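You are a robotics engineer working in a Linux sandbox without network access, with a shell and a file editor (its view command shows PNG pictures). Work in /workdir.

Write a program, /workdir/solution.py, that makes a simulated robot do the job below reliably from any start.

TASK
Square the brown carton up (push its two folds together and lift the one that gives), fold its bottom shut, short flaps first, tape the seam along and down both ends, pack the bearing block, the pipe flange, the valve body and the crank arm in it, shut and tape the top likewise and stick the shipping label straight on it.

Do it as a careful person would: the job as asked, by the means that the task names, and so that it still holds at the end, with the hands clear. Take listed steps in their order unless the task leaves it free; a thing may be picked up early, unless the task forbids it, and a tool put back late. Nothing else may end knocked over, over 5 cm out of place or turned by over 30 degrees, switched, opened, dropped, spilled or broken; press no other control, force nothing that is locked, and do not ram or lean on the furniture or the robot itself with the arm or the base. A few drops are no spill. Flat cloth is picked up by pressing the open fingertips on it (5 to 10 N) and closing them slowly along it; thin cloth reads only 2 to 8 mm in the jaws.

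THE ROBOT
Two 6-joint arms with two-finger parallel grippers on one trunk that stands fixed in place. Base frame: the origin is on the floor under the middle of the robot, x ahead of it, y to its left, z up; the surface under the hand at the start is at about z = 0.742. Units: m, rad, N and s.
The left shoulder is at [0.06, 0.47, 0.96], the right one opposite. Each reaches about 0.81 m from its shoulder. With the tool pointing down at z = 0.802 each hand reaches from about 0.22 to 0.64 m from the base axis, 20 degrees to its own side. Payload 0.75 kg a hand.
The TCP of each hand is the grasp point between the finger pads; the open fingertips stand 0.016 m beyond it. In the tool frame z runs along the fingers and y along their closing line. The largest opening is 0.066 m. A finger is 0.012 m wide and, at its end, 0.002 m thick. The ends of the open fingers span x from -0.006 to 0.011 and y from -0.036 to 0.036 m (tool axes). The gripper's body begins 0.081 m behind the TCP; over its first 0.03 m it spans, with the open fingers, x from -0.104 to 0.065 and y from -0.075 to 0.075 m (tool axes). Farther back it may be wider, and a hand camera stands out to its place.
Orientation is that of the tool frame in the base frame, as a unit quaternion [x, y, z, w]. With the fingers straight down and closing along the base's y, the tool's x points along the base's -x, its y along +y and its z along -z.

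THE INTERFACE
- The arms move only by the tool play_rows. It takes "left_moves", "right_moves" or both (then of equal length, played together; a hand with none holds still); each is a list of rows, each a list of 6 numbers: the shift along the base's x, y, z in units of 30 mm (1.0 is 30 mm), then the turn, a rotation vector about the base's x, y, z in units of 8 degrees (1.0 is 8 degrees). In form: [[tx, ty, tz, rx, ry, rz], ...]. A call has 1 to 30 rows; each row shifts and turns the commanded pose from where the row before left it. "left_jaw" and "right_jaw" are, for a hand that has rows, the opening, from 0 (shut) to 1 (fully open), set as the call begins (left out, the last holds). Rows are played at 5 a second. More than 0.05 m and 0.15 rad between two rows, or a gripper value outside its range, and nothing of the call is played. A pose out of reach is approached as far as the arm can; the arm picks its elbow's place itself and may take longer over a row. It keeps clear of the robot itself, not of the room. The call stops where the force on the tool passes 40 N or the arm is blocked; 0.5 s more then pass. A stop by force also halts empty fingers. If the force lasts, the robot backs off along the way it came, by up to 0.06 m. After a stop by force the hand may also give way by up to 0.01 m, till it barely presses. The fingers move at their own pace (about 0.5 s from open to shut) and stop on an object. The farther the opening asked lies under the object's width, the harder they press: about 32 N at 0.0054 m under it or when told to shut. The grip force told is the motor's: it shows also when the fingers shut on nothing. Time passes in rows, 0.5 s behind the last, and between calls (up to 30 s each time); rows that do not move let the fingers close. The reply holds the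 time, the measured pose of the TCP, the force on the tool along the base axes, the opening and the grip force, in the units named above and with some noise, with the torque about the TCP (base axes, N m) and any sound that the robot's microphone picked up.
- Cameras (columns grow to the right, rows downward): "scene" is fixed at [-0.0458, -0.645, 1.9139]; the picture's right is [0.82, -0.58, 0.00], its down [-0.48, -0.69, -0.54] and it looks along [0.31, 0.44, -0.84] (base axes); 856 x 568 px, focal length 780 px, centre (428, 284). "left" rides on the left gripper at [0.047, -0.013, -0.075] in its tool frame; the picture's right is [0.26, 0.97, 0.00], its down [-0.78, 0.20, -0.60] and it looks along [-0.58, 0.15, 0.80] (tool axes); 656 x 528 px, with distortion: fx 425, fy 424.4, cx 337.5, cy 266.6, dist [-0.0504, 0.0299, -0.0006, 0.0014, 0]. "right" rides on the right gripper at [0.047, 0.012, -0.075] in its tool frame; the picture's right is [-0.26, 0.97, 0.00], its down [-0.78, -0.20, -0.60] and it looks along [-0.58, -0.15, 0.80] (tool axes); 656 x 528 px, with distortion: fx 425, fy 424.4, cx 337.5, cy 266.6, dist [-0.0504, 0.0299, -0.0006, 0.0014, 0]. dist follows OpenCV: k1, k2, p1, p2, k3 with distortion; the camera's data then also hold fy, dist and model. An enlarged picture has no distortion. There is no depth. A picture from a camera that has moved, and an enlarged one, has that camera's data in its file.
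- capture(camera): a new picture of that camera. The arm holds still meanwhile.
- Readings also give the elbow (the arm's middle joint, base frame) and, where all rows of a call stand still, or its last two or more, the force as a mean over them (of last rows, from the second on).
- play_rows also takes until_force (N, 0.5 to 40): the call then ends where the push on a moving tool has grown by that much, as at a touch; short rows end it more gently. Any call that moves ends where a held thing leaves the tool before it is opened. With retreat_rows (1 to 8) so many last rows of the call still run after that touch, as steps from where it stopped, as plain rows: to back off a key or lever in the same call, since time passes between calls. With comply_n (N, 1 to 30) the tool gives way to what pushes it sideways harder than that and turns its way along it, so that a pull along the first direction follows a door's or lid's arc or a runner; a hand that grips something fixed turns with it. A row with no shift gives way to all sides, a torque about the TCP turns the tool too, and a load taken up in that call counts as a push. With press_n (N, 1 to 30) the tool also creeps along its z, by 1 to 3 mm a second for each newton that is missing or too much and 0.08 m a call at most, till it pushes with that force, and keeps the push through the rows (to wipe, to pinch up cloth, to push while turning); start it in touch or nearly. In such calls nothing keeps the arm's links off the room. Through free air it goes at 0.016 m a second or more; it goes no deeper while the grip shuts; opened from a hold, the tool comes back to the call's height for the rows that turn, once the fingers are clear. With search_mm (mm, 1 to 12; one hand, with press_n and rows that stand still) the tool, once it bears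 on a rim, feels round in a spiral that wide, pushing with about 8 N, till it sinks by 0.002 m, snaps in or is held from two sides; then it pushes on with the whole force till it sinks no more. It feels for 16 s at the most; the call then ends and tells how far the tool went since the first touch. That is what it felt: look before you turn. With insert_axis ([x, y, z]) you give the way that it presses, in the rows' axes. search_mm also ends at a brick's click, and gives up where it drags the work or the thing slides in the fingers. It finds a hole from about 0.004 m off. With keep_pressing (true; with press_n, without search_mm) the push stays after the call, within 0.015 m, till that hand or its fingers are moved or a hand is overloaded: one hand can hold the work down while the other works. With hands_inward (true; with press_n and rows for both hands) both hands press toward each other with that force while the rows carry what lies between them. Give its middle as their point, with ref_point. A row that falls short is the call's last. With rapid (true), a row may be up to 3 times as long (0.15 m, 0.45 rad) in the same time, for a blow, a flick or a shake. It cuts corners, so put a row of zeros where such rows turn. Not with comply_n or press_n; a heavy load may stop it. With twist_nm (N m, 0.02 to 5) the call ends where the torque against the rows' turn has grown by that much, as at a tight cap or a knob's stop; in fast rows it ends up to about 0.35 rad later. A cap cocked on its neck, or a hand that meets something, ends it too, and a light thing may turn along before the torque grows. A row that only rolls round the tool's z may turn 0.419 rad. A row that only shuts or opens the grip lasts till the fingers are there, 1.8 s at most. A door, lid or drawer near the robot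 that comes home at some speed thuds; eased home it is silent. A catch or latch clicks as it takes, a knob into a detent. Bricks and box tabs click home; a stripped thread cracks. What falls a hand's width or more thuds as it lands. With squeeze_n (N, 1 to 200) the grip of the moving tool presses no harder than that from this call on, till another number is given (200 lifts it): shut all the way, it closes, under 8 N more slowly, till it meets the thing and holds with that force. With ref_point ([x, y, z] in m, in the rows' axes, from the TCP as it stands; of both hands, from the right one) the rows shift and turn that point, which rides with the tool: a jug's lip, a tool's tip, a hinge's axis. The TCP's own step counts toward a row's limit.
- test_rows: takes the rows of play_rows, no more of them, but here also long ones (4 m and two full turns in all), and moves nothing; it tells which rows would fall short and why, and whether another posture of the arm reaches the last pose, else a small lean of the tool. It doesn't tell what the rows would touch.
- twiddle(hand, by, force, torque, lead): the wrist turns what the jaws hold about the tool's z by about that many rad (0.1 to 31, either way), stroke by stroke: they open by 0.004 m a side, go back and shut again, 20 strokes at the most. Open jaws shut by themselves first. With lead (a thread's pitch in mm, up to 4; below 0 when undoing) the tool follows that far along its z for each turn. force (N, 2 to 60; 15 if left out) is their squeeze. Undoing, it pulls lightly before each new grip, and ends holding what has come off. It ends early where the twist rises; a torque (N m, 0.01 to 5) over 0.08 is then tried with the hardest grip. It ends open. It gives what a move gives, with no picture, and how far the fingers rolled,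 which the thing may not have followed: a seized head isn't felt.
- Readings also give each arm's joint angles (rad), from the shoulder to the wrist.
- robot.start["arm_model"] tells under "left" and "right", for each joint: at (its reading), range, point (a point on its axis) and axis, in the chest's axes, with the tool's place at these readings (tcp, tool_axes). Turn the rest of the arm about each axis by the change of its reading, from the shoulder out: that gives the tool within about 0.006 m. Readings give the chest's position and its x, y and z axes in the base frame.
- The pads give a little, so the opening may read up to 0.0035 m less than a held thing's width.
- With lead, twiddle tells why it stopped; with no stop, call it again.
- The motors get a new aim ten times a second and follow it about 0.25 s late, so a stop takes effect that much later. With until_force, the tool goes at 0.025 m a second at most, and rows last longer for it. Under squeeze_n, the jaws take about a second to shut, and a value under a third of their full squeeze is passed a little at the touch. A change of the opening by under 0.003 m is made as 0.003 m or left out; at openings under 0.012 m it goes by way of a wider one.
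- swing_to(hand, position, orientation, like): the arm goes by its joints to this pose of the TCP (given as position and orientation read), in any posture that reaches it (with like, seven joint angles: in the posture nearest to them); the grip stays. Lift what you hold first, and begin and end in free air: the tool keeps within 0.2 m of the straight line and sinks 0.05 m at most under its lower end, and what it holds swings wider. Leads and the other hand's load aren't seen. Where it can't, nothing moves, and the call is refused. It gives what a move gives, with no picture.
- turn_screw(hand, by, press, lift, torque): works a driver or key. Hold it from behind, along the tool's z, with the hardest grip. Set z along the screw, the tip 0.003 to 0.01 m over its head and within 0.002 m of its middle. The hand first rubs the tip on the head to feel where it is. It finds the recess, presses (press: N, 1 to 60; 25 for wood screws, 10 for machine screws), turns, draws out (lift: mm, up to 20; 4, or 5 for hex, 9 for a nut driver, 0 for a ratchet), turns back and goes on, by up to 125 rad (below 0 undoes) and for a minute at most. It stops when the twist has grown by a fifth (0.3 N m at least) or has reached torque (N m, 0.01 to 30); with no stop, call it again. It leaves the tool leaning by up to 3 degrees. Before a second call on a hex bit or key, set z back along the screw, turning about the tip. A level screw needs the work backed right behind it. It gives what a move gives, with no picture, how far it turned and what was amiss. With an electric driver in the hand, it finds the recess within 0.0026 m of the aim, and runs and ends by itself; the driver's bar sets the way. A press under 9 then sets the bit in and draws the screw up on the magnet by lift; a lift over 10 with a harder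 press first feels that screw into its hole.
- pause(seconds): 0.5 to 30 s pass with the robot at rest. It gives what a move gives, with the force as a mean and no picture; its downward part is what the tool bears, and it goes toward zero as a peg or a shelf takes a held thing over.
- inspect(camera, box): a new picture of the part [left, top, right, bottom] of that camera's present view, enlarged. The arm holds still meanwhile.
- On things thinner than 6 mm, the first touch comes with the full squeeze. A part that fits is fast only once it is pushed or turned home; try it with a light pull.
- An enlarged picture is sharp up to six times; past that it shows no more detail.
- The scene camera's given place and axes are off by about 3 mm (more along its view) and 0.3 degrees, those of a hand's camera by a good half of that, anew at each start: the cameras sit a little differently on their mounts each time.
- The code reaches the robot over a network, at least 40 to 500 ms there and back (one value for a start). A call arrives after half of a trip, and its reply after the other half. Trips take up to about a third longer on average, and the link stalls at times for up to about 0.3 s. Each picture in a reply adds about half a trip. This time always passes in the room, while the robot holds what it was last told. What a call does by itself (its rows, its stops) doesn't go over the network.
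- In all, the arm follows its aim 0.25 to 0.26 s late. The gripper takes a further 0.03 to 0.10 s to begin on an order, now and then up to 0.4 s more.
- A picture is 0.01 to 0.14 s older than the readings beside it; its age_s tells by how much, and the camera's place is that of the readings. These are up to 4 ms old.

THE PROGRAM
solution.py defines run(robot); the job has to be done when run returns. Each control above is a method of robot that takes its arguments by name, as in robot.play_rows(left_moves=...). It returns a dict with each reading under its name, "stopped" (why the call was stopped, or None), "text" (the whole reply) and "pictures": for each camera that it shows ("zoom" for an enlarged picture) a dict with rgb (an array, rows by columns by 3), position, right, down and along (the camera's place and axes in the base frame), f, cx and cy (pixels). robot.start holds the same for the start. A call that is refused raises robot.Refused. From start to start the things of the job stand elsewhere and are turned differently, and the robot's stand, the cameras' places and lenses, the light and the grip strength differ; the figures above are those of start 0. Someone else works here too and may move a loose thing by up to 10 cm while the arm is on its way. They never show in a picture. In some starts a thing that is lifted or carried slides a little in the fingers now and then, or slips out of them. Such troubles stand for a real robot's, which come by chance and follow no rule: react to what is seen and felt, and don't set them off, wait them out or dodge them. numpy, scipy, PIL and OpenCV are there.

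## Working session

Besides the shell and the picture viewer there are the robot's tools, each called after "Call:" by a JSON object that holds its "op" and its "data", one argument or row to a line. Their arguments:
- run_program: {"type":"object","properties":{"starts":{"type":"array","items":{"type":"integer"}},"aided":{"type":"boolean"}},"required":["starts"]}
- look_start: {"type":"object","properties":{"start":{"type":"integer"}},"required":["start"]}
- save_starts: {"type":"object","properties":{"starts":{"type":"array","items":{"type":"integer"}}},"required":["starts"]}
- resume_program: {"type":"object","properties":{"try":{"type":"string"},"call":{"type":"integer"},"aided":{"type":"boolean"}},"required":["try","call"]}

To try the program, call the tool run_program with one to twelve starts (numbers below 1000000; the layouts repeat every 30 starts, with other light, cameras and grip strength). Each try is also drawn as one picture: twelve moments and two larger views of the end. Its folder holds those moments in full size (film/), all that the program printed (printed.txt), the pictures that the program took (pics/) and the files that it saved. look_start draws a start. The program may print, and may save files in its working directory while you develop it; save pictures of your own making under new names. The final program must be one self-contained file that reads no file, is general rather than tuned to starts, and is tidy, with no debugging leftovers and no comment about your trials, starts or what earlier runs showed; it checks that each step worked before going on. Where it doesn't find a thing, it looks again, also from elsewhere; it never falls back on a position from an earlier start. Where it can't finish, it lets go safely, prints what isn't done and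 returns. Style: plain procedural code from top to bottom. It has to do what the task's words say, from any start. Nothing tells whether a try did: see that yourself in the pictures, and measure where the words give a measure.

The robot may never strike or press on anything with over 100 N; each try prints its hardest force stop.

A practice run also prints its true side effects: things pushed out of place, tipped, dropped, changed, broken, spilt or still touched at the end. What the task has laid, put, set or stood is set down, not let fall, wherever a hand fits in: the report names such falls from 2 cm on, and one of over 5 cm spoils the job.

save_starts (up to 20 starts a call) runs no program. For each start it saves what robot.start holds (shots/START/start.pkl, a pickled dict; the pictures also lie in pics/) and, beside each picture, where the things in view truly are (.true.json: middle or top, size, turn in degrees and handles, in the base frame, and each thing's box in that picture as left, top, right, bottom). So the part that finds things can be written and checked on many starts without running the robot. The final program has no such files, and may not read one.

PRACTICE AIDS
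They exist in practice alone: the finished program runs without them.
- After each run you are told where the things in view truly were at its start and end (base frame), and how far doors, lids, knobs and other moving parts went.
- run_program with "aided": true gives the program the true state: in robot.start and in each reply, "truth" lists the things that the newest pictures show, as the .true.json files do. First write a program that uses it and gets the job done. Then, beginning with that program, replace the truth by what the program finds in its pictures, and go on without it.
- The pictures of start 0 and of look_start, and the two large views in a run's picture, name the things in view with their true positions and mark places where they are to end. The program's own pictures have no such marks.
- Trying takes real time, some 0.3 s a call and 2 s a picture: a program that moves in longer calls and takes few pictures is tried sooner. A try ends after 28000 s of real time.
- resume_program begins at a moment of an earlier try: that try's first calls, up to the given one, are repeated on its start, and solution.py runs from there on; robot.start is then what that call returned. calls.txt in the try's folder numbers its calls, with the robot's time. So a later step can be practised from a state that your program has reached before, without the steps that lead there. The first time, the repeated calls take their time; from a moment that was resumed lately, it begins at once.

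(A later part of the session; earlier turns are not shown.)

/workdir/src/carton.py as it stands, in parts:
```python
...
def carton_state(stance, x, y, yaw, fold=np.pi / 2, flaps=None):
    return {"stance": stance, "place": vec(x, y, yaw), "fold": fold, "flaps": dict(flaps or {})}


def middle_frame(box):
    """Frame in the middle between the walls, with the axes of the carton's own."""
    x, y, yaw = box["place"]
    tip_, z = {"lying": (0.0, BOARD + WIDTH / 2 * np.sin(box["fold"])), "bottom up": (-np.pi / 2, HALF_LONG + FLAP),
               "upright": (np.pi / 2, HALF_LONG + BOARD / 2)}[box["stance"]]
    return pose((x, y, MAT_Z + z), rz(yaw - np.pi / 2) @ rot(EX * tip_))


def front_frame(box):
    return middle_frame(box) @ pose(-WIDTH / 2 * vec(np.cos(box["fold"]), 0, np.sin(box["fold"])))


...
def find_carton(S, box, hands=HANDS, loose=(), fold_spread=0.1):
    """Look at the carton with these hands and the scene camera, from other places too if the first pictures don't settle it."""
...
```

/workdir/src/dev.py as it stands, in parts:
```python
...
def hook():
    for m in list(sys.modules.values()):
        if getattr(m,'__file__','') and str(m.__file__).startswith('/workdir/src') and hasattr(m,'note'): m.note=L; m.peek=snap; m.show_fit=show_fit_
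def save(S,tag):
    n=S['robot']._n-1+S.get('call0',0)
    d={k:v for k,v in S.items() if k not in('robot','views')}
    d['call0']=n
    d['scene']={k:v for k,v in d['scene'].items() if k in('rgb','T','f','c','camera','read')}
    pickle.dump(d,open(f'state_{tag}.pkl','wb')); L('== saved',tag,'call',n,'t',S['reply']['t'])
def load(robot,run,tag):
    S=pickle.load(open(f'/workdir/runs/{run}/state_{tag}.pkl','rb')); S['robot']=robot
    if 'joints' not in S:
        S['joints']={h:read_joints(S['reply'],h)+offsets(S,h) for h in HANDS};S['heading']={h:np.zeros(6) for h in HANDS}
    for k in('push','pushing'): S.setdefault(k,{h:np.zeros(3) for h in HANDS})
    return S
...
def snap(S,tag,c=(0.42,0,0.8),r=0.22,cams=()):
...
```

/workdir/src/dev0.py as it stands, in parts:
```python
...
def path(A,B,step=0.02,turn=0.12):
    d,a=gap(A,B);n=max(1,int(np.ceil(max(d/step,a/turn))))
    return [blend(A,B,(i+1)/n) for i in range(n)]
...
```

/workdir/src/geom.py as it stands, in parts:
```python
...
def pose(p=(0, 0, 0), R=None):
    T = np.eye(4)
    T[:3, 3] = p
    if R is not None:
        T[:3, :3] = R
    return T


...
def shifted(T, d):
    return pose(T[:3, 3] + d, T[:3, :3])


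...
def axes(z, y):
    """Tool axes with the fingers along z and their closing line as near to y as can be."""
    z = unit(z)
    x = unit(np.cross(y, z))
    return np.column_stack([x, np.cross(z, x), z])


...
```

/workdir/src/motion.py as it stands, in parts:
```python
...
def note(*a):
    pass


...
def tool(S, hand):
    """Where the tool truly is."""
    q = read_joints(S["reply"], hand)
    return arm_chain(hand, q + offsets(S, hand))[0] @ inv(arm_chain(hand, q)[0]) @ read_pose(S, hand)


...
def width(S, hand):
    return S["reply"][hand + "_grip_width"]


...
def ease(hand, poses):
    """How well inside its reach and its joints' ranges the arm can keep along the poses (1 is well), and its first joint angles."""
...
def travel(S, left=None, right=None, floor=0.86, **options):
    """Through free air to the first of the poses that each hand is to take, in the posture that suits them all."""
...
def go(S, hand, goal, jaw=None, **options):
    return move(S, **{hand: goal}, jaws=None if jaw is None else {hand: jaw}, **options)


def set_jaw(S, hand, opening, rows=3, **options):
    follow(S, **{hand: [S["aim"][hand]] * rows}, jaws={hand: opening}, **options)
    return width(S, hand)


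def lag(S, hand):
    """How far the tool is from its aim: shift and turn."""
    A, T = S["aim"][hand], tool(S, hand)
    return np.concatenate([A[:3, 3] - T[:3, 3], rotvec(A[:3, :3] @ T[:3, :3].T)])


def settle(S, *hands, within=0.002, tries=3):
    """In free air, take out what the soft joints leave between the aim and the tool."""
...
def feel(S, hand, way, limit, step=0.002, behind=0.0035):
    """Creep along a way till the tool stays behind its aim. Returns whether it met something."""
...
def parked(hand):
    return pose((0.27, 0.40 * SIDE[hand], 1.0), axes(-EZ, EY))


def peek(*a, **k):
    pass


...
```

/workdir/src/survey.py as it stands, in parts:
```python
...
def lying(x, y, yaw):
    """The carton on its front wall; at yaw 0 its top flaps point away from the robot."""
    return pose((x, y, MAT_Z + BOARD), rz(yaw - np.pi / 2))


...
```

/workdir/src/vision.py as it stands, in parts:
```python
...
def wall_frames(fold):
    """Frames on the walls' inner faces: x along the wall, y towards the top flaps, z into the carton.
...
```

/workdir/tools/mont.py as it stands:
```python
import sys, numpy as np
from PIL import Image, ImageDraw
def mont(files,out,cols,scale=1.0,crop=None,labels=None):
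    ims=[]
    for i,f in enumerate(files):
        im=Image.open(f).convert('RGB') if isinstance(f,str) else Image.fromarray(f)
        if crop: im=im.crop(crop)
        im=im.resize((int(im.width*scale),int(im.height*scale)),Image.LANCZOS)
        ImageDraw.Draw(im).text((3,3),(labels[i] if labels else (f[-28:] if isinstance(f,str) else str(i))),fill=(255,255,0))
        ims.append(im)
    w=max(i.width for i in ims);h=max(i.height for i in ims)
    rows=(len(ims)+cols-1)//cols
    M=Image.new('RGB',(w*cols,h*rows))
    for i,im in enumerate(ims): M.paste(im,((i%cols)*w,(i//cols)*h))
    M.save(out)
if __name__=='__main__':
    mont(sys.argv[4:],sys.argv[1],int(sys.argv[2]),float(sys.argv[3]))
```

```bash
cd /workdir; cat src/square.py src/carton.py src/dev.py; cat solution.py; cat tools/last.sh
```

```text
from survey import *

# ---------------------------------------------------------------- squaring up

FOLD_LIMIT = 135 * DEG
# Tilt, bearing of the fingers and bearing of their closing line, as the left hand turns out of the rising wall's way.
LEFT_TURNS = vec((25, 31, -14), (24, 45, 30), (19, 80, 65), (12, 90, 90)) * DEG


def wedge_point(grip):
    """The end of the outer finger's pad, with the jaws open: the wedge that takes a fold at its hinge line."""
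    return vec(0.004, SIDE[grip["hand"]] * (-1 if grip["rolled"] else 1) * JAW / 2, 0.016)


def wedge(S, grip):
    return at(inv(grip["frame"]), at(tool(S, grip["hand"]), wedge_point(grip)))


def wedge_pose(grip, u, z, tilt, towards, closing, out=0.0):
    R = grip["frame"][:3, :3] @ ry(-SIDE[grip["hand"]] * out) @ leaning(tilt, towards, closing + (0.0 if grip["rolled"] else np.pi))
    return pose(at(grip["frame"], (u, grip["v"], z)) - R @ wedge_point(grip), R)


def upper_fold(left, fold):
    """Where the fold that gives lies, for the other one at u = left."""
    return vec(left + LENGTH + WIDTH * np.cos(fold), BOARD + WIDTH * np.sin(fold))


def turn_poses(grip, u):
    return [wedge_pose(grip, u - back, 0.001, *turn) for turn, back in zip(LEFT_TURNS, (0, 0.002, 0.004, 0.004))]


def stop_pose(grip, u, z, fold):
    """The left hand as a stop at the lower fold, leaning away as far as the rising wall needs."""
    return wedge_pose(grip, u, z, *LEFT_TURNS[-1], max(0.0, fold - (42 if grip["rolled"] else 54) * DEG))


def lifting_pose(grip, u, z, fold=0.0):
    return wedge_pose(grip, u, z, 18 * DEG, np.pi, 0.0, max(0.0, fold - 60 * DEG) / 4)


def squaring_grips(frame):
    """Where along its fold each hand takes it, and the way round that suits its arm best."""
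    grips = []
    for hand, v in (("left", np.clip(0.15 * frame[0, 0], -0.03, 0.03)), ("right", -0.03)):
        ways = [{"hand": hand, "frame": frame, "v": v, "rolled": rolled} for rolled in (False, True)]
        for grip in ways:
            if hand == "left":
                grip["poses"] = turn_poses(grip, -0.117) + [stop_pose(grip, u, 0.01, a * DEG) for u, a in ((-0.09, 55), (-0.06, 70), (-0.03, 84))]
            else:
                grip["poses"] = [lifting_pose(grip, *upper_fold(u, a * DEG), a * DEG) for u, a in ((-0.11, 0), (-0.02, 84), (-0.02, 135))]
        grips.append(max(ways, key=lambda grip: ease(hand, grip["poses"])[0]))
        note("grip", hand, ease(hand, grips[-1]["poses"])[0], grips[-1]["rolled"])
    return grips


def squeeze_folds(S, low, high, fold, force, down=0.0):
    """Set both hands to push along the line between the two folds."""
    along = low["frame"][:3, :3] @ unit(np.insert(upper_fold(0, fold), 1, high["v"] - low["v"]))
    force = min(force, strongest_push(S, "right", along))
    S["push"] = {"left": min(0.7 * force, strongest_push(S, "left", along) * 0.8) * along * vec(1, 1, 0) - down * EZ, "right": -force * along}


def spare(S, low, high, fold):
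    """By how much the wedges stand farther apart than the folds would at this angle."""
    span = np.linalg.norm(wedge(S, high) - wedge(S, low))
    return span - np.hypot(np.linalg.norm(upper_fold(0, fold) - (0, BOARD)), high["v"] - low["v"])


def slide_onto_fold(S, high, start, end, level):
    """Bring the right wedge in level, putting its height right on the way."""
    S["push"]["right"] = np.zeros(3)
    go(S, "right", lifting_pose(high, start, level), step=0.008)
    for u in np.arange(start - 0.005, end, -0.005):
        go(S, "right", lifting_pose(high, u, level), step=0.005)
        note("glide", wedge(S, high) * 1000, level * 1000)
        S["bias"]["right"][2] += np.clip(0.55 * (level - wedge(S, high)[2]), -0.003, 0.003)


def break_open(S, low, high, mat):
    """Push the flat carton's folds together at their hinge lines and lift the right one. Returns whether it gave."""
    for height in (0.0092, 0.0078, 0.0106, 0.0092):
        stop = wedge(S, low)[0]
        slide_onto_fold(S, high, min(stop + 0.412, 0.292), stop + 0.366, mat + height)
        u, _, z = wedge(S, high)
        squeeze_folds(S, low, high, FLAT_FOLD, 18.0, 9.0)
        move(S, turn_poses(low, stop)[0], [lifting_pose(high, u, z)] * 3)
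        before = spare(S, low, high, FLAT_FOLD)
        move(S, turn_poses(low, stop)[0], lifting_pose(high, u - 0.002, z + 0.028), step=0.004)
        shrunk = before - spare(S, low, high, FLAT_FOLD)
        note("lifted", height, S["push"]["right"], wedge(S, low) * 1000, wedge(S, high) * 1000, before * 1000, shrunk * 1000)
        peek(S, "lifted")
        if abs(before) < 0.008 and 0.001 < shrunk < 0.005:
            return True
        squeeze_folds(S, low, high, FLAT_FOLD, 3.0, 9.0)
        move(S, turn_poses(low, stop)[0], lifting_pose(high, u, z), step=0.005)
        if abs(before) > 0.008 or shrunk > 0.005:
            break
    return False


def raise_walls(S, low, high, fold):
    """Go on pushing the folds together till the walls stand upright, shoving the carton clear of the left side's things."""
    stop = wedge(S, low)[0]
    over = wedge(S, high)[2] - upper_fold(0, fold)[1]

    def lifted(angle, shift=0.0):
        return lifting_pose(high, *upper_fold(stop + 0.005 + shift, angle) + (0, over), angle)

    before = spare(S, low, high, fold)
    squeeze_folds(S, low, high, 38 * DEG, 6.0, 4.0)
    move(S, stop_pose(low, stop, 0.001, 0.0), [lifted(a) for a in np.linspace(fold, 38 * DEG, 4)[1:]], step=0.006)
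    note("38", wedge(S, low) * 1000, wedge(S, high) * 1000, before, spare(S, low, high, 38 * DEG))
    peek(S, "38")
    if abs(spare(S, low, high, 38 * DEG) - before) > 0.009:
        squeeze_folds(S, low, high, fold, 3.0, 4.0)
        move(S, stop_pose(low, stop, 0.001, 0.0), lifted(fold), step=0.008)
        return False
    squeeze_folds(S, low, high, 84 * DEG, 4.0)
    steps = [(a * DEG, 0.095 * (a - 38) / 46) for a in np.linspace(38, 84, 7)[1:]]
    move(S, [stop_pose(low, stop + shift, 0.007, a) for a, shift in steps], [lifted(a, shift) for a, shift in steps], step=0.008)
    note("84", wedge(S, low) * 1000, wedge(S, high) * 1000)
    peek(S, "84")
    return True


def overbend(S, low, high):
    """The right wedge alone takes the creases as far as they go, since they spring back, and lets them return."""
    turn, corner, left = high["frame"][:3, :3], wedge(S, high), wedge(S, low)[0] + 0.008
    fold = np.arccos(np.clip((corner[0] - left - LENGTH) / WIDTH, -1, 1))
    over = corner[2] - upper_fold(left, fold)[1]

    def sweep(start, end, press, drive):
        radial = turn @ vec(np.cos(end), 0, np.sin(end))
        S["push"]["right"] = -press * radial + drive * np.cross(radial, turn[:, 1])
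        go(S, "right", [lifting_pose(high, *upper_fold(left, a) + (0, over), a) for a in np.linspace(start, end, 5)[1:]], step=0.008)
        note("sweep", end / DEG, wedge(S, high) * 1000, S["reply"]["right_contact_force"])

    sweep(fold, 90 * DEG, 12.0, 1.5)
    S["push"]["left"] = np.zeros(3)
    go(S, "left", [shifted(S["aim"]["left"], k * turn @ vec(-0.04, 0, 0.07)) for k in (1, 3)])
    peek(S, "off")
    sweep(90 * DEG, 102 * DEG, 8.0, 1.5)
    sweep(102 * DEG, 116 * DEG, 1.0, 1.5)
    peek(S, "116")
    sweep(116 * DEG, FOLD_LIMIT, 0.0, 3.0)
    peek(S, "135")
    rest(S, 30)
    peek(S, "135")
    sweep(FOLD_LIMIT, 95 * DEG, 0.0, 0.0)
    go(S, "right", [shifted(S["aim"]["right"], turn @ vec(0.06, 0, up)) for up in (0.002, 0.06)], step=0.012)
    peek(S, "free")


def push_square(S, T, fold):
    """One go at squaring the carton that lies at T with its walls at this angle."""
    low, high = squaring_grips(T @ pose((0, 0, -BOARD)))
    flat = fold < 8 * DEG
    left, corner = turn_poses(low, -LENGTH / 2 - 0.007)[0 if flat else -1], upper_fold(-LENGTH / 2, fold)
    right, up = lifting_pose(high, corner[0] + 0.032, 0.0 if flat else corner[1]), 0.10 * EZ
    travel(S, [shifted(left, up)] + low["poses"][0 if flat else 3:], [shifted(right, up)] + high["poses"], jaws={"left": JAW, "right": JAW})
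    move(S, [shifted(left, 0.02 * EZ), shifted(left, 0.01 * EZ)], [shifted(right, 0.02 * EZ), shifted(right, 0.01 * EZ)], step=0.02)
    settle(S, "left")
    S["push"]["left"] = -9 * EZ
    go(S, "left", left, step=0.004)
    if flat:
        feel(S, "right", -EZ, 0.024)
        note("mat", wedge(S, high) * 1000)
        if not break_open(S, low, high, wedge(S, high)[2]):
            return
        fold = 12.5 * DEG
        squeeze_folds(S, low, high, fold, 10.0, 6.0)
        move(S, turn_poses(low, wedge(S, low)[0])[1:], S["aim"]["right"], turn=0.1)
        peek(S, "spun")
    else:
        slide_onto_fold(S, high, corner[0] + 0.032, wedge(S, low)[0] + corner[0] + LENGTH / 2, corner[1] - 0.002)
    if raise_walls(S, low, high, fold):
        overbend(S, low, high)
from survey import *

# ---------------------------------------------------------------- finding the carton in any stance

FLAP_KEYS = [(wall, end) for end in (-1, 1) for wall in WALLS]
SHUT = np.pi / 2


def carton_state(stance, x, y, yaw, fold=np.pi / 2, flaps=None):
    return {"stance": stance, "place": vec(x, y, yaw), "fold": fold, "flaps": dict(flaps or {})}


def middle_frame(box):
    """Frame in the middle between the walls, with the axes of the carton's own."""
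    x, y, yaw = box["place"]
    tip_, z = {"lying": (0.0, BOARD + WIDTH / 2 * np.sin(box["fold"])), "bottom up": (-np.pi / 2, HALF_LONG + FLAP),
               "upright": (np.pi / 2, HALF_LONG + BOARD / 2)}[box["stance"]]
    return pose((x, y, MAT_Z + z), rz(yaw - np.pi / 2) @ rot(EX * tip_))


def front_frame(box):
    return middle_frame(box) @ pose(-WIDTH / 2 * vec(np.cos(box["fold"]), 0, np.sin(box["fold"])))


def box_solids(box):
    return carton_solids(front_frame(box), box["fold"], box["flaps"])


def surface_points(solids, count=5):
    """Points spread through a set of blocks."""
    share = np.random.default_rng(0).uniform(0.04, 0.96, (len(solids), count * count, 3))
    return (solids[:, :1] + np.einsum("kni,kij->knj", share, solids[:, [4, 2, 1]] - solids[:, :1])).reshape(-1, 3)


def best_place(views, name, points, centre, shifts, turns):
    """The shift and turn about the centre that put the most of the points on the colour in all views, and that share."""
    best = (-1.0, None, None)
    for turn in turns:
        moved = ((points - centre) @ rz(turn).T + centre)[None] + shifts[:, None]
        total = 0.0
        for view in views:
            known = np.where(view["hidden"] > 0, np.float32(0.6), colour(view, name))
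            total = total + sample(cv2.copyMakeBorder(known, 1, 1, 1, 1, cv2.BORDER_CONSTANT, value=0.5), project(view, moved) + 1).mean(1)
        total = total / len(views) - 0.05 * np.linalg.norm(shifts, axis=1) - 0.01 * abs(turn)
        best = max(best, (total.max(), shifts[np.argmax(total)], turn), key=lambda b: b[0])
    return best[1], best[2], best[0]


def shift_grid(span, step):
    line = np.arange(-round(span / step), round(span / step) + 1) * step
    return np.array([(x, y, 0.0) for x in line for y in line])


def fit_carton(S, box, views, loose=(), fold_spread=0.1):
    """Fit the carton's place, the angle of its walls and of the loose flaps. Returns it and the share of its outline that agrees."""
    def state(x):
        return carton_state(box["stance"], *x[:4], box["flaps"] | dict(zip(loose, x[4:])))

    def attempt(start):
        sigma = np.concatenate([vec(0.03, 0.03, 0.15, fold_spread), np.full(len(loose), 0.3)])
        x, _, counts = fit_outlines(S, lambda x: [("card", box_solids(state(x)))], start, sigma, views, (30, 20, 12, 8, 5, 4), 8)
        return state(x), counts[:, 1].sum() / max(counts[:, 0].sum(), 60)

    start = np.concatenate([box["place"], [box["fold"]], [box["flaps"].get(key, 0.0) for key in loose]])
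    found = attempt(start)
    if found[1] < 0.7:
        shift, turn, _ = best_place(views, "card", surface_points(box_solids(box), 3), middle_frame(box)[:3, 3], shift_grid(0.13, 0.013),
                                    np.arange(-40, 41, 8) * DEG)
        start[:3] += (shift[0], shift[1], turn)
        found = max(found, attempt(start), key=lambda f: f[1])
    note("carton fit", found[0]["place"][:2], found[0]["place"][2] / DEG, found[0]["fold"] / DEG, [found[0]["flaps"][k] / DEG for k in loose], found[1])
    return found


def lookout(hand, target, swing=0.0, distance=0.40):
    """A pose on the hand's own side from which its camera sees the target."""
    bearing = np.arctan2(*(target - shoulder(hand))[1::-1]) + swing
    return viewing_pose(hand, target, distance, leaning(15 * DEG, bearing, bearing + np.pi / 2))


def find_carton(S, box, hands=HANDS, loose=(), fold_spread=0.1):
    """Look at the carton with these hands and the scene camera, from other places too if the first pictures don't settle it."""
    best = (box, 0.0)
    for swing in (0.0, 25 * DEG, -20 * DEG):
        target = middle_frame(best[0] if best[1] > 0.4 else box)[:3, 3]
        travel(S, **{hand: lookout(hand, target, SIDE[hand] * swing) for hand in hands}, floor=1.03)
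        rest(S)
        views = [look(S, hand) for hand in hands] + [look_closely(S, target + block((-0.17, -0.2, -0.1), (0.17, 0.2, 0.14)))]
        best = max(best, fit_carton(S, box, views, loose, fold_spread), key=lambda f: f[1])
        show_fit(views, [("card", box_solids(best[0]))])
        if best[1] > 0.6:
            break
    if best[1] < 0.4:
        raise Trouble("the carton can't be made out")
    S["box"] = best[0]
    return best[0]


# ---------------------------------------------------------------- turning the carton over between two hands


def pad_pose(T, axis, half, line, tilt, rolled):
    """A hand with its fingertips on the face of T that looks along the axis; tilt rolls it about the line between them."""
    first = np.cross(axis, EY)
    y = np.cos(line) * EY + np.sin(line) * first
    R = axes(-np.cos(tilt) * axis + np.sin(tilt) * np.cross(axis, y), -y if rolled else y)
    return T @ tip_pose(axis * (half + 0.0045 * abs(np.sin(tilt))), R)


def carry_frames(start, end, about):
    """The carton's way: up, round by the turn about its own axis and across, and down; with the share of the way."""
    high = MAT_Z + 0.195
    yaw = rotvec(end[:3, :3] @ (start[:3, :3] @ rot(about)).T)[2]
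    a, b = vec(*start[:2, 3], high), vec(*end[:2, 3], high)
    middle = [(pose(a + min(1.0, 0.3 + 1.4 * s) * (b - a), rz(s * yaw) @ start[:3, :3] @ rot(s * about)), s) for s in np.linspace(0, 1, 13)]
    return [(start, 0.0)] + middle + [(end, 1.0)]


def plan_carry(hand, frames, axis, half):
    """The best way for a hand to keep its fingertips on its face of the carton all along."""
    best = (-np.inf, None)
    for line in np.arange(0, 180, 45) * DEG:
        for first, last in vec(*[(a, b) for a in (-45, -25, 25, 45) for b in (-45, -25, 25, 45)]) * DEG:
            for rolled in (False, True):
                poses = [pad_pose(T, axis, half, line, first + s * (last - first), rolled) for T, s in frames]
                body = min(hull(T)[4:, 2].min() for T in poses)
                score = min(1.0, (body - (0.795 if hand == "left" else 0.780)) / 0.025) - 0.05 * abs(last - first)
                if score > best[0]:
                    score = min(score, ease(hand, poses[::2])[0] - 0.05 * abs(last - first))
                    if score > best[0]:
                        best = (score, poses, (line / DEG, first / DEG, last / DEG, rolled, body))
    note("carry", hand, best[0], best[2])
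    return best[:2]


def carry_plans(box, goal, about):
    frames = carry_frames(middle_frame(box), middle_frame(goal), about)
    axis = np.abs(unit(about))
    half = (LENGTH if axis[0] else WIDTH) / 2 + BOARD
    leftward = axis * np.sign((frames[0][0][:3, :3] @ axis)[1])
    plans = {hand: plan_carry(hand, frames, SIDE[hand] * leftward, half) for hand in HANDS}
    return min(p[0] for p in plans.values()), {hand: p[1] for hand, p in plans.items()}, [T[:3, :3] @ leftward for T, _ in frames], half


def turn_over(S, plan, force=6.0):
    """Take the carton between the left hand's shut fingers and the right hand's open ones, turn it and set it down."""
    _, poses, leftward, half = plan

    def apart(k, out, up=0.0):
        return [shifted(poses[hand][k], SIDE[hand] * out * leftward[k] + up * EZ) for hand in HANDS]

    def squeeze(k, newton):
        S["push"] = {hand: -SIDE[hand] * newton * leftward[k] for hand in HANDS}

    def held():
        note("span", np.linalg.norm(tip(S, "left") - tip(S, "right")) - 2 * half, lag(S, "left")[:3], lag(S, "right")[:3])
        return abs(np.linalg.norm(tip(S, "left") - tip(S, "right")) - 2 * half - 0.004) < 0.014

    travel(S, *([T] + poses[hand] for hand, T in zip(HANDS, apart(0, 0.05, 0.12))), floor=1.03, jaws={"left": 0.0, "right": JAW})
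    move(S, *apart(0, 0.03, 0.02))
    move(S, *apart(0, 0.015), step=0.01)
    settle(S, *HANDS)
    move(S, *apart(0, 0.0), step=0.004)
    squeeze(0, force)
    follow(S, *([T] * 4 for T in apart(0, 0.0)))
    peek(S, "held")
    count, kept = len(leftward), held()
    for k in range(1, count):
        if not kept:
            break
        squeeze(k, force)
        move(S, *apart(k, 0.0, 0.012 * (k == count - 1)), step=0.015, turn=0.1)
        kept = held()
        if k in (1, 7, 13): peek(S, "turn%d" % k)
    if kept:
        move(S, *apart(k, 0.0, -0.004), step=0.003)
    squeeze(k, 0.0)
    move(S, *(shifted(S["aim"][hand], SIDE[hand] * 0.025 * leftward[k]) for hand in HANDS), step=0.005)
    peek(S, "down")
    move(S, *(shifted(S["aim"][hand], SIDE[hand] * 0.02 * leftward[k] + (1.03 - S["aim"][hand][2, 3]) * EZ) for hand in HANDS))
    return kept
import pickle,sys,os,json
import motion
from motion import *
LOG=[None]
def fmt(x):
    if isinstance(x,np.ndarray): return np.round(x,4).tolist() if x.dtype.kind=='f' else x.tolist()
    if isinstance(x,(float,np.floating)): return round(float(x),4)
    if isinstance(x,(tuple,list)): return [fmt(y) for y in x]
    if isinstance(x,dict): return {k:fmt(y) for k,y in x.items()}
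    return x
def L(*a):
    if LOG[0] is None: LOG[0]=open('log.txt','w')
    print(*[fmt(x) for x in a],file=LOG[0],flush=True)
def hook():
    for m in list(sys.modules.values()):
        if getattr(m,'__file__','') and str(m.__file__).startswith('/workdir/src') and hasattr(m,'note'): m.note=L; m.peek=snap; m.show_fit=show_fit_
def save(S,tag):
    n=S['robot']._n-1+S.get('call0',0)
    d={k:v for k,v in S.items() if k not in('robot','views')}
    d['call0']=n
    d['scene']={k:v for k,v in d['scene'].items() if k in('rgb','T','f','c','camera','read')}
    pickle.dump(d,open(f'state_{tag}.pkl','wb')); L('== saved',tag,'call',n,'t',S['reply']['t'])
def load(robot,run,tag):
    S=pickle.load(open(f'/workdir/runs/{run}/state_{tag}.pkl','rb')); S['robot']=robot
    if 'joints' not in S:
        S['joints']={h:read_joints(S['reply'],h)+offsets(S,h) for h in HANDS};S['heading']={h:np.zeros(6) for h in HANDS}
    for k in('push','pushing'): S.setdefault(k,{h:np.zeros(3) for h in HANDS})
    return S
def truth(r):
    return {t['name'].replace('brown carton ',''):t for t in r.get('truth',[])}
def show(S,tag='',hands=HANDS):
    r=S['reply']
    for h in hands: L(tag,h,'t',r['t'],'tip',tip(S,h),'lag',(lag(S,h)[:3]*1000).round(1),(lag(S,h)[3:]/DEG).round(1),'F',r[h+'_contact_force'],'w',width(S,h))
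def angles(S,tag='',r=None):
    t=truth(r or S['reply'])
    c=t.get('brown carton',{})
    L(tag,'carton',c.get('centre'),c.get('yaw'),c.get('tilt'),' '.join(sorted(''.join(w[0] if w!='back' else 'k' for w in k.split())+'=%g'%v['now'] for k,v in t.items() if 'now' in v and (abs(v['now'])>0.9))))
def snap(S,tag,c=(0.42,0,0.8),r=0.22,cams=()):
    uv=project(S['scene'],np.array(c)+block((-r*0.7,-r,-0.06),(r*0.7,r,r*0.5)))
    h,w=S['scene']['rgb'].shape[:2]
    k=min(1,max(np.ptp(uv[:,0])/w,np.ptp(uv[:,1])/h,1/6));size=k*vec(w,h)
    co=np.clip((uv.min(0)+uv.max(0)-size)/2,0,vec(w,h)-size)
    rr=S['robot'].inspect(camera='scene',box=[int(v) for v in (*co,*(co+size))])
    S['snapn']=S.get('snapn',0)+1
    cv2.imwrite(f"s_{S['snapn']:03d}_{tag}.png",rr['pictures']['zoom']['rgb'][...,::-1])
    for cam in cams:
        cv2.imwrite(f"s_{S['snapn']:03d}_{tag}_{cam}.png",S['robot'].capture(camera=cam)['pictures'][cam]['rgb'][...,::-1])
    if 'truth' in rr: angles(S,tag,rr)
    return rr
def fold(S,tag='',cams=()):
    t=truth(snap(S,tag,cams=cams))
    return t['left wall']['now'] if 'left wall' in t else t['right wall']['now'] if 'right wall' in t else 180-t['back wall']['now']
def draw(v,groups):
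    im=v['rgb'].copy()
    im[v['hidden']>0]=im[v['hidden']>0]//2+np.array([0,0,60],'u1')
    for name,sol in groups:
        s=outline_samples(v,v['T'],sol,3)
        if len(s):
            for p in project(v,edge_points(sol.reshape(-1,3),s)): cv2.circle(im,(int(round(p[0])),int(round(p[1]))),1,(255,0,255),-1)
    return im
NF=[0]
def show_fit_(views,groups):
    NF[0]+=1
    cv2.imwrite(f'f_{NF[0]:03d}.png',np.hstack([cv2.resize(draw(v,groups),(int(v['rgb'].shape[1]*400/v['rgb'].shape[0]),400),interpolation=cv2.INTER_AREA) for v in views])[...,::-1])
import sys; sys.path[:0]=['/workdir/src','/workdir/tools']
from carton import *
from dev import *
import time
hook()
def run(robot):
    S=load(robot,'027_start8','free')
    p=at(lying(*S['flat']),(0.08,0,0))
    t=time.process_time()
    box=find_carton(S,carton_state('lying',p[0],p[1],S['flat'][2],88*DEG));L('cpu',time.process_time()-t)
    goal=carton_state('bottom up',0.40,-0.04,60*DEG)
    plan=carry_plans(box,goal,-np.pi/2*EX);L('cpu',time.process_time()-t)
    turn_over(S,plan)
    box=find_carton(S,goal);snap(S,'end')
    save(S,'up')
#!/bin/bash
# usage: last.sh [run] [glob] [cols] [scale] : log + montage of newest run
d=${1:-$(ls -d /workdir/runs/* | tail -1)}; [ -d "$d" ] || d=/workdir/runs/$1; echo $d
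cut -c1-${W:-330} $d/log.txt | tail -${N:-60}
cd $d; f=$(ls ${2:-s_*.png} 2>/dev/null); [ -n "$f" ] && python3 /workdir/tools/mont.py /tmp/m.png ${3:-3} ${4:-0.6} $f
exit 0
```

```bash
cd /workdir
ls runs/028_start8; N=30 tools/last.sh 028_start8; cat start0/pics/000_scene.json | head -c 600; python3 - <<'EOF'
import pickle
L=pickle.load(open('tools/layouts.pkl','rb'))
for t in L[8]: print(t)
EOF
```

```text
calls.txt
f_001.png
f_002.png
f_003.png
f_004.png
film
film.png
log.txt
pics
printed.txt
s_010_held.png
s_011_down.png
solution.py
/workdir/runs/028_start8
carton fit [0.476, -0.0643] 14.2877 85.995 [] 0.9203
cpu 0.2025
carry left 0.0631 [135.0, -45.0, -45.0, True, 0.7966]
carry right 0.4589 [0.0, -25.0, 45.0, True, 0.793]
cpu 0.5052
held carton [0.466, -0.035, 0.781] -72.0 20 fbf=1.2 kw=130.9 lw=49.1 rw=49.1
span -0.0333 [0.0115, 0.0135, -0.0028] [0.0149, -0.025, -0.0011]
down carton [0.466, -0.016, 0.744] -73.0 0 fbf=1.2 kw=116.6 lw=63.4 rw=63.4
carton fit [0.4815, -0.0762] 59.7372 88.9277 [] 0.0874
carton fit [0.3998, -0.0393] 58.1996 86.5295 [] 0.0826
carton fit [0.4415, -0.0883] 16.5744 84.581 [] 0.2321
{"position": [-0.0458, -0.645, 1.9139], "right": [0.818, -0.5752, 0.0], "down": [-0.4831, -0.6869, -0.543], "along": [0.3123, 0.4441, -0.8398], "f": 780.3, "cx": 428.0, "cy": 284.0, "age_s": 0.046}brown carton
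bearing block
brown carton inside
pipe flange
valve body
crank arm
shipping label
brown carton back bottom flap
brown carton front bottom flap
brown carton left wall
brown carton left bottom flap
brown carton back wall
brown carton left top flap
label feeder
brown carton front top flap
brown carton back top flap
```

View /tmp/m.png

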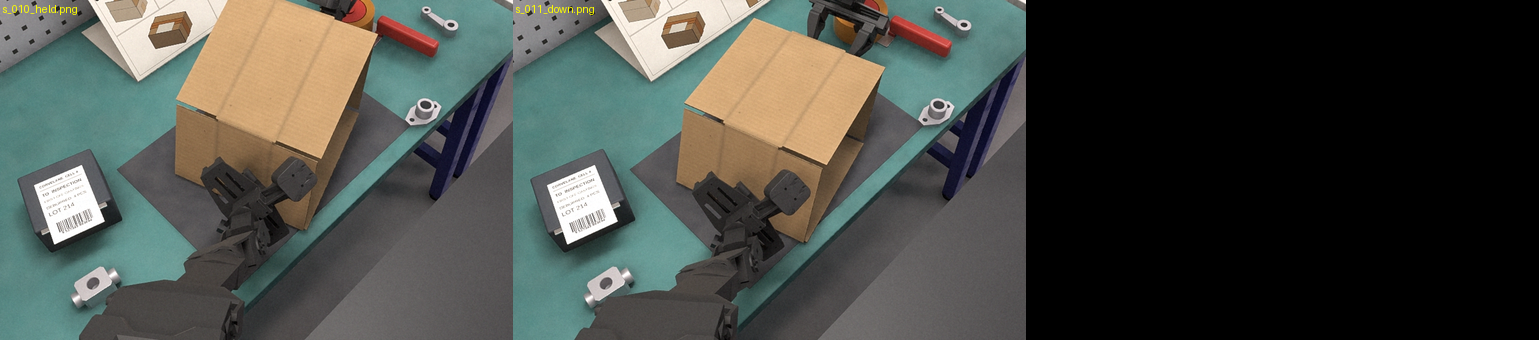

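View /workdir/start0/pics/000_scene.png

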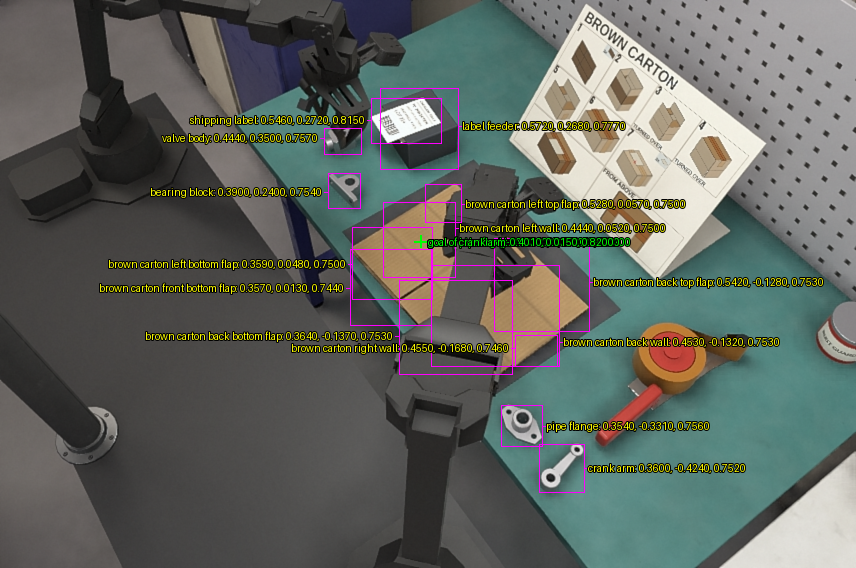

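```bash
cd /workdir; python3 - <<'EOF'
s=open('src/carton.py').read()
s=s.replace('''    tip_, z = {"lying": (0.0, BOARD + WIDTH / 2 * np.sin(box["fold"])), "bottom up": (-np.pi / 2, HALF_LONG + FLAP),
               "upright": (np.pi / 2, HALF_LONG + BOARD / 2)}[box["stance"]]''','''    tip_, z = {"lying": (0.0, BOARD + WIDTH / 2 * np.sin(box["fold"])), "bottom up": (-np.pi / 2, HALF_LONG + FLAP),
               "upright": (-np.pi / 2, HALF_LONG + BOARD / 2)}[box["stance"]]''')
s=s.replace('''# ---------------------------------------------------------------- turning the carton over between two hands
''','''# ---------------------------------------------------------------- standing the carton on end


def roof_grip(box, rolled):
    """The fingers reach over the upper long flap and pinch the wall behind its crease."""
    return front_frame(box) @ wall_frames(box["fold"])["back"] @ pose((0, -HALF_LONG - 0.001, -BOARD / 2), axes(EY, -EZ if rolled else EZ))


def standing_poses(box, goal, rolled):
    """The hand's way from the lying carton's roof to where the carton stands with that end up."""
    first, last = roof_grip(box, rolled), roof_grip(goal | {"fold": box["fold"]}, rolled)
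    pitch, yaw = -np.pi / 2 * middle_frame(box)[:3, 0], goal["place"][2] - box["place"][2]
    poses = [shifted(first, -0.115 * first[:3, 2] + 0.10 * EZ), shifted(first, -0.115 * first[:3, 2]), first, shifted(first, 0.05 * EZ)]
    for s in np.linspace(0, 1, 9)[1:]:
        drop = (2 * HALF_LONG + FLAP) * np.sin(s * np.pi / 2) + (WIDTH + BOARD) * np.cos(s * np.pi / 2)
        p = first[:3, 3] + s * (last[:3, 3] - first[:3, 3])
        poses.append(pose((p[0], p[1], MAT_Z + drop + 0.06), rz(max(0.0, 2 * s - 1) * yaw) @ rot(s * pitch) @ first[:3, :3]))
    return poses + [last]


def stand_on_end(S, box, goal):
    """Take the lying carton by its roof and stand it up with its near end on top. Returns whether it stayed in the hand."""
    ways = [(hand, standing_poses(box, goal, rolled)) for hand in HANDS for rolled in (False, True)]
    note("stand", [ease(*way)[0] for way in ways])
    hand, poses = max(ways, key=lambda way: ease(*way)[0])
    other = HANDS[1 - HANDS.index(hand)]
    travel(S, **{hand: poses, other: parked(other)}, floor=0.96, jaws={hand: 0.05})
    go(S, hand, poses[1])
    settle(S, hand)
    go(S, hand, poses[2], step=0.015)
    settle(S, hand, within=0.003)
    peek(S, "in")
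    note("width", set_jaw(S, hand, 0.0, 5))
    go(S, hand, poses[3], step=0.012)
    peek(S, "up")
    go(S, hand, poses[4:8], step=0.02, turn=0.1)
    peek(S, "half")
    go(S, hand, poses[8:-1], step=0.02, turn=0.1)
    note("width", width(S, hand))
    go(S, hand, shifted(poses[-1], 0.012 * EZ), step=0.012)
    settle(S, hand)
    peek(S, "over")
    feel(S, hand, -EZ, 0.024, behind=0.002)
    note("down", lag(S, hand), tool(S, hand)[:3, 3] - poses[-1][:3, 3])
    peek(S, "down")
    set_jaw(S, hand, 0.035)
    go(S, hand, shifted(S["aim"][hand], 0.125 * EZ), step=0.02)
    peek(S, "free")


# ---------------------------------------------------------------- turning the carton over between two hands
''')
open('src/carton.py','w').write(s)
EOF
cat > solution.py <<'EOF'
import sys; sys.path[:0]=['/workdir/src','/workdir/tools']
from carton import *
from dev import *
import time
hook()
def run(robot):
    S=load(robot,'027_start8','free')
    p=at(lying(*S['flat']),(0.08,0,0))
    box=find_carton(S,carton_state('lying',p[0],p[1],S['flat'][2],88*DEG))
    goal=carton_state('bottom up',0.40,-0.04,60*DEG)
    stand_on_end(S,box,goal)
    box=find_carton(S,goal);snap(S,'end')
    save(S,'up')
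EOF
python3 - <<'EOF'
import sys; sys.path[:0]=['/workdir/src','/workdir/tools']
from carton import *
for x in (.36,.43,.5):
  for y in (-.17,-.07,.03):
    for yaw in (-22,5,35):
        box=carton_state('lying',x,y,yaw*DEG,86*DEG);goal=carton_state('bottom up',0.40,-0.04,60*DEG)
        print(x,y,yaw,[round(ease(h,standing_poses(box,goal,r))[0],2) for h in HANDS for r in (0,1)])
EOF
```

```text
0.36 -0.17 -22 [np.float64(-0.86), np.float64(-0.85), np.float64(-1.21), np.float64(-1.22)]
0.36 -0.17 5 [np.float64(-10.62), np.float64(-10.62), np.float64(-1.21), np.float64(-1.22)]
0.36 -0.17 35 [np.float64(-14.09), np.float64(-14.09), np.float64(-1.21), np.float64(-1.22)]
0.36 -0.07 -22 [np.float64(-0.67), np.float64(-0.66), np.float64(-1.21), np.float64(-1.22)]
0.36 -0.07 5 [np.float64(-0.8), np.float64(-0.79), np.float64(-1.21), np.float64(-1.22)]
0.36 -0.07 35 [np.float64(-12.1), np.float64(-12.1), np.float64(-1.21), np.float64(-1.22)]
0.36 0.03 -22 [np.float64(-0.52), np.float64(-0.52), np.float64(-10.2), np.float64(-10.2)]
0.36 0.03 5 [np.float64(-0.61), np.float64(-0.6), np.float64(-1.21), np.float64(-1.22)]
0.36 0.03 35 [np.float64(-10.11), np.float64(-10.11), np.float64(-1.21), np.float64(-1.22)]
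0.43 -0.17 -22 [np.float64(-0.95), np.float64(-0.95), np.float64(-1.21), np.float64(-1.22)]
0.43 -0.17 5 [np.float64(-10.58), np.float64(-10.58), np.float64(-1.21), np.float64(-1.22)]
0.43 -0.17 35 [np.float64(-14.16), np.float64(-14.16), np.float64(-1.22), np.float64(-1.22)]
0.43 -0.07 -22 [np.float64(-0.76), np.float64(-0.76), np.float64(-1.21), np.float64(-1.22)]
0.43 -0.07 5 [np.float64(-0.89), np.float64(-0.88), np.float64(-1.21), np.float64(-1.22)]
0.43 -0.07 35 [np.float64(-12.17), np.float64(-12.17), np.float64(-1.21), np.float64(-1.22)]
0.43 0.03 -22 [np.float64(-0.57), np.float64(-0.57), np.float64(-10.2), np.float64(-10.2)]
0.43 0.03 5 [np.float64(-0.7), np.float64(-0.7), np.float64(-1.21), np.float64(-1.22)]
0.43 0.03 35 [np.float64(-10.19), np.float64(-10.19), np.float64(-1.21), np.float64(-1.22)]
0.5 -0.17 -22 [np.float64(-1.05), np.float64(-1.04), np.float64(-1.21), np.float64(-1.22)]
0.5 -0.17 5 [np.float64(-10.89), np.float64(-10.89), np.float64(-1.21), np.float64(-1.22)]
0.5 -0.17 35 [np.float64(-14.33), np.float64(-14.33), np.float64(-1.21), np.float64(-1.21)]
0.5 -0.07 -22 [np.float64(-0.86), np.float64(-0.85), np.float64(-1.21), np.float64(-1.22)]
0.5 -0.07 5 [np.float64(-1.05), np.float64(-1.05), np.float64(-1.21), np.float64(-1.22)]
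0.5 -0.07 35 [np.float64(-12.37), np.float64(-12.37), np.float64(-1.22), np.float64(-1.22)]
0.5 0.03 -22 [np.float64(-0.67), np.float64(-0.67), np.float64(-10.2), np.float64(-10.2)]
0.5 0.03 5 [np.float64(-0.8), np.float64(-0.79), np.float64(-1.21), np.float64(-1.22)]
0.5 0.03 35 [np.float64(-10.42), np.float64(-10.42), np.float64(-1.21), np.float64(-1.22)]
```

```bash
cd /workdir; python3 - <<'EOF'
s=open('src/carton.py').read()
s=s.replace('''def roof_grip(box, rolled):''','''def roof_grip(box, along, rolled):''').replace("pose((0, -HALF_LONG - 0.001, -BOARD / 2)","pose((along, -HALF_LONG - 0.001, -BOARD / 2)")
s=s.replace("def standing_poses(box, goal, rolled):","def standing_poses(box, goal, along, rolled):").replace('roof_grip(box, rolled), roof_grip(goal | {"fold": box["fold"]}, rolled)','roof_grip(box, along, rolled), roof_grip(goal | {"fold": box["fold"]}, along, rolled)')
s=s.replace('''        p = first[:3, 3] + s * (last[:3, 3] - first[:3, 3])
        poses.append(pose((p[0], p[1], MAT_Z + drop + 0.06), rz(max(0.0, 2 * s - 1) * yaw) @ rot(s * pitch) @ first[:3, :3]))
    return poses + [last]
''','''        p = first[:3, 3] + s * (last[:3, 3] - first[:3, 3])
        poses.append(pose((p[0], p[1], MAT_Z + drop + 0.05), rz(s * s * yaw) @ rot(s * pitch) @ first[:3, :3]))
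    return poses + [last, shifted(last, 0.11 * EZ)]
''')
open('src/carton.py','w').write(s)
EOF
python3 - <<'EOF'
import sys; sys.path[:0]=['/workdir/src','/workdir/tools']
from carton import *
import itertools
for x in (.36,.43,.5):
  for y in (-.17,-.07,.03):
    for yaw in (-22,5,35):
        box=carton_state('lying',x,y,yaw*DEG,86*DEG)
        r=[]
        for gy,h,al,ro in itertools.product((60,-120),HANDS,(-.06,0,.06),(0,1)):
            goal=carton_state('bottom up',0.38,-0.04,gy*DEG)
            r.append((round(float(ease(h,standing_poses(box,goal,al,ro))[0]),2),gy,h,al,ro))
        print(x,y,yaw,sorted(r)[::-1][:3])
EOF
```

```text
0.36 -0.17 -22 [(0.75, -120, 'right', 0, 0), (0.72, -120, 'right', -0.06, 0), (0.69, -120, 'right', 0.06, 0)]
0.36 -0.17 5 [(0.99, -120, 'right', 0.06, 0), (0.99, -120, 'right', 0, 0), (0.99, -120, 'right', -0.06, 0)]
0.36 -0.17 35 [(0.7, -120, 'right', 0.06, 0), (0.21, -120, 'right', 0, 0), (-0.14, -120, 'right', 0, 1)]
0.36 -0.07 -22 [(0.57, -120, 'right', -0.06, 0), (0.56, -120, 'right', -0.06, 1), (0.55, -120, 'right', 0, 0)]
0.36 -0.07 5 [(0.99, -120, 'right', -0.06, 0), (0.91, -120, 'right', 0, 0), (0.68, -120, 'right', 0.06, 0)]
0.36 -0.07 35 [(0.99, -120, 'right', 0.06, 0), (0.83, -120, 'right', 0, 0), (0.48, -120, 'right', -0.06, 0)]
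0.36 0.03 -22 [(0.32, 60, 'left', 0.06, 1), (0.03, -120, 'right', -0.06, 0), (0.02, -120, 'right', -0.06, 1)]
0.36 0.03 5 [(0.67, -120, 'right', -0.06, 0), (0.51, -120, 'right', 0, 0), (0.32, 60, 'left', 0.06, 1)]
0.36 0.03 35 [(0.85, -120, 'right', 0, 0), (0.8, -120, 'right', -0.06, 0), (0.75, -120, 'right', 0.06, 0)]
0.43 -0.17 -22 [(0.93, -120, 'right', -0.06, 0), (0.83, -120, 'right', 0, 0), (0.56, -120, 'right', -0.06, 1)]
0.43 -0.17 5 [(0.99, -120, 'right', 0, 0), (0.99, -120, 'right', -0.06, 0), (0.88, -120, 'right', 0.06, 0)]
0.43 -0.17 35 [(0.47, -120, 'right', 0.06, 0), (0.05, -120, 'right', 0, 0), (-0.16, -120, 'right', 0.06, 1)]
0.43 -0.07 -22 [(0.65, -120, 'right', -0.06, 0), (0.46, -120, 'right', -0.06, 1), (0.35, -120, 'right', 0, 0)]
0.43 -0.07 5 [(0.95, -120, 'right', -0.06, 0), (0.76, -120, 'right', 0, 0), (0.51, -120, 'right', 0.06, 0)]
0.43 -0.07 35 [(0.79, -120, 'right', 0.06, 0), (0.49, -120, 'right', 0, 0), (0.14, -120, 'right', -0.06, 0)]
0.43 0.03 -22 [(0.32, 60, 'left', 0.06, 1), (0.05, -120, 'right', -0.06, 1), (0.05, -120, 'right', -0.06, 0)]
0.43 0.03 5 [(0.55, -120, 'right', -0.06, 0), (0.36, -120, 'right', 0, 0), (0.32, 60, 'left', 0.06, 1)]
0.43 0.03 35 [(0.7, -120, 'right', 0, 0), (0.59, -120, 'right', 0.06, 0), (0.52, -120, 'right', -0.06, 0)]
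0.5 -0.17 -22 [(0.89, -120, 'right', -0.06, 0), (0.66, -120, 'right', 0, 0), (0.45, -120, 'right', -0.06, 1)]
0.5 -0.17 5 [(0.99, -120, 'right', -0.06, 0), (0.97, -120, 'right', 0, 0), (0.69, -120, 'right', 0.06, 0)]
0.5 -0.17 35 [(0.13, -120, 'right', 0.06, 0), (-0.16, -120, 'right', 0.06, 1), (-0.16, -120, 'right', 0, 1)]
0.5 -0.07 -22 [(0.5, -120, 'right', -0.06, 0), (0.33, -120, 'right', -0.06, 1), (0.32, 60, 'left', 0.06, 1)]
0.5 -0.07 5 [(0.81, -120, 'right', -0.06, 0), (0.59, -120, 'right', 0, 0), (0.33, -120, 'right', 0.06, 0)]
0.5 -0.07 35 [(0.51, -120, 'right', 0.06, 0), (0.21, -120, 'right', 0, 0), (-0.1, -120, 'right', -0.06, 0)]
0.5 0.03 -22 [(0.32, 60, 'left', 0.06, 1), (-0.13, -120, 'right', -0.06, 0), (-0.14, -120, 'right', -0.06, 1)]
0.5 0.03 5 [(0.41, -120, 'right', -0.06, 0), (0.32, 60, 'left', 0.06, 1), (0.2, -120, 'right', 0, 0)]
0.5 0.03 35 [(0.55, -120, 'right', 0, 0), (0.42, -120, 'right', 0.06, 0), (0.29, -120, 'right', -0.06, 0)]
```

```bash
cd /workdir; python3 - <<'EOF'
s=open('src/carton.py').read()
s=s.replace('''    ways = [(hand, standing_poses(box, goal, rolled)) for hand in HANDS for rolled in (False, True)]
    note("stand", [ease(*way)[0] for way in ways])
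    hand, poses = max(ways, key=lambda way: ease(*way)[0])
''','''    ways = [(hand, standing_poses(box, goal | {"place": goal["place"] - (0, 0, back)}, along, rolled))
            for hand in HANDS for back in (0, np.pi) for along in (0, -0.05, 0.05) for rolled in (False, True)]
    hand, poses = max(ways, key=lambda way: min(0.7, ease(*way)[0]))
    note("stand", hand, ease(hand, poses)[0])
''')
s=s.replace('''poses[8:-1], step''','''poses[8:-2], step''').replace("shifted(poses[-1], 0.012 * EZ)","shifted(poses[-2], 0.012 * EZ)").replace("- poses[-1][:3, 3])","- poses[-2][:3, 3])").replace('0.125 * EZ), step=0.02)','0.115 * EZ), step=0.02)')
open('src/carton.py','w').write(s)
EOF
sed -i "s/0.40,-0.04,60/0.38,-0.04,60/" solution.py
```

```text
(no output)
```

Call:
{"op": "resume_program", "data": {
  "try": "027_start8",
  "call": 85,
  "aided": true
}}

```text
start 8: the program ran to its end; ended at 182 s after 36 calls; force stops 0; side effects: none; picture: runs/029_start8/film.png
truly, at the start (base frame, m): brown carton middle [0.447, 0.015, 0.744], turned -75.0 degrees; bearing block middle [0.4, 0.297, 0.754], turned 110.0 degrees; brown carton inside top [0.404, 0.003, 0.82], turned -75.0 degrees; pipe flange middle [0.323, -0.298, 0.757], turned 79.0 degrees; valve body middle [0.474, 0.313, 0.757], turned -98.0 degrees; crank arm middle [0.445, -0.506, 0.752], turned -4.0 degrees; shipping label middle [0.586, 0.265, 0.815], turned -107.0 degrees; brown carton back bottom flap middle [0.4, -0.153, 0.753], turned to 0.0 degrees (shut 90.0, open 0.0); brown carton front bottom flap middle [0.361, -0.008, 0.744], turned to 0.0 degrees (shut 90.0, open 0.0); brown carton left wall middle [0.438, 0.049, 0.75], turned to 2.0 degrees (shut 90.0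, open 0.0); brown carton left bottom flap middle [0.356, 0.027, 0.75], turned to 0.0 degrees (shut 90.0, open 0.0); brown carton back wall middle [0.485, -0.13, 0.753], turned to 178.0 degrees (shut 90.0, open 0.0); brown carton left top flap middle [0.52, 0.07, 0.75], turned to 0.0 degrees (shut 90.0, open 0.0); label feeder middle [0.611, 0.258, 0.777], turned -107.0 degrees; brown carton front top flap middle [0.533, 0.037, 0.744], turned to 0.0 degrees (shut 90.0, open 0.0); brown carton back top flap middle [0.571, -0.107, 0.753], turned to 0.0 degrees (shut 90.0, open 0.0)
truly, at the end (base frame, m): brown carton middle [0.419, 0.029, 0.868], turned 150.0 degrees; bearing block middle [0.4, 0.297, 0.754], turned 110.0 degrees; brown carton inside top [0.381, -0.038, 0.913], turned 150.0 degrees; pipe flange middle [0.323, -0.298, 0.757], turned 79.0 degrees; valve body middle [0.474, 0.313, 0.757], turned -98.0 degrees; crank arm middle [0.445, -0.506, 0.752], turned -4.0 degrees; shipping label middle [0.586, 0.265, 0.815], turned -107.0 degrees; brown carton right bottom flap middle [0.279, 0.021, 0.953], turned to 0.0 degrees (shut 90.0, open 0.0); brown carton back bottom flap middle [0.333, -0.098, 0.957], turned to 0.1 degrees (shut 90.0, open 0.0); brown carton front bottom flap middle [0.419, 0.028, 0.957], turned to 1.2 degrees (shut 90.0, open 0.0); brown carton right wall middle [0.279, 0.021, 0.868], turned to 85.7 degrees (shut 90.0, open 0.0); brown carton back wall middle [0.333, -0.098, 0.868], turned to 94.3 degrees (shut 90.0, open 0.0); brown carton left bottom flap middle [0.473, -0.091, 0.953], turned to -0.0 degrees (shut 90.0, open 0.0); brown carton right top flap middle [0.279, 0.021, 0.784], turned to 0.0 degrees (shut 90.0, open 0.0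); brown carton left wall middle [0.473, -0.091, 0.868], turned to 85.7 degrees (shut 90.0, open 0.0); brown carton back top flap middle [0.333, -0.098, 0.78], turned to 0.0 degrees (shut 90.0, open 0.0)
truly, parts that move: brown carton back bottom flap turns from 90 (shut) to 0 (open) degrees: 0 at the start, 0 to 0.1 on the way, 0.1 at the end; brown carton front bottom flap turns from 90 (shut) to 0 (open) degrees: 0 at the start, 0 to 1.3 on the way, 1.2 at the end; brown carton left wall turns from 90 (shut) to 0 (open) degrees: 2 at the start, 2 to 86 on the way, 85.7 at the end; brown carton left bottom flap turns from 90 (shut) to 0 (open) degrees: 0 at the start, 0 to 0 on the way, -0 at the end; brown carton back wall turns from 90 (shut) to 0 (open) degrees: 178 at the start, 94 to 178 on the way, 94.3 at the end; brown carton left top flap turns from 90 (shut) to 0 (open) degrees: 0 at the start, 0 to 0 on the way, -0 at the end; brown carton front top flap turns from 90 (shut) to 0 (open) degrees: 0 at the start, 0 to 0 on the way, 0 at the end; brown carton back top flap turns from 90 (shut) to 0 (open) degrees: 0 at the start, 0 to 0 on the way, 0 at the end
```

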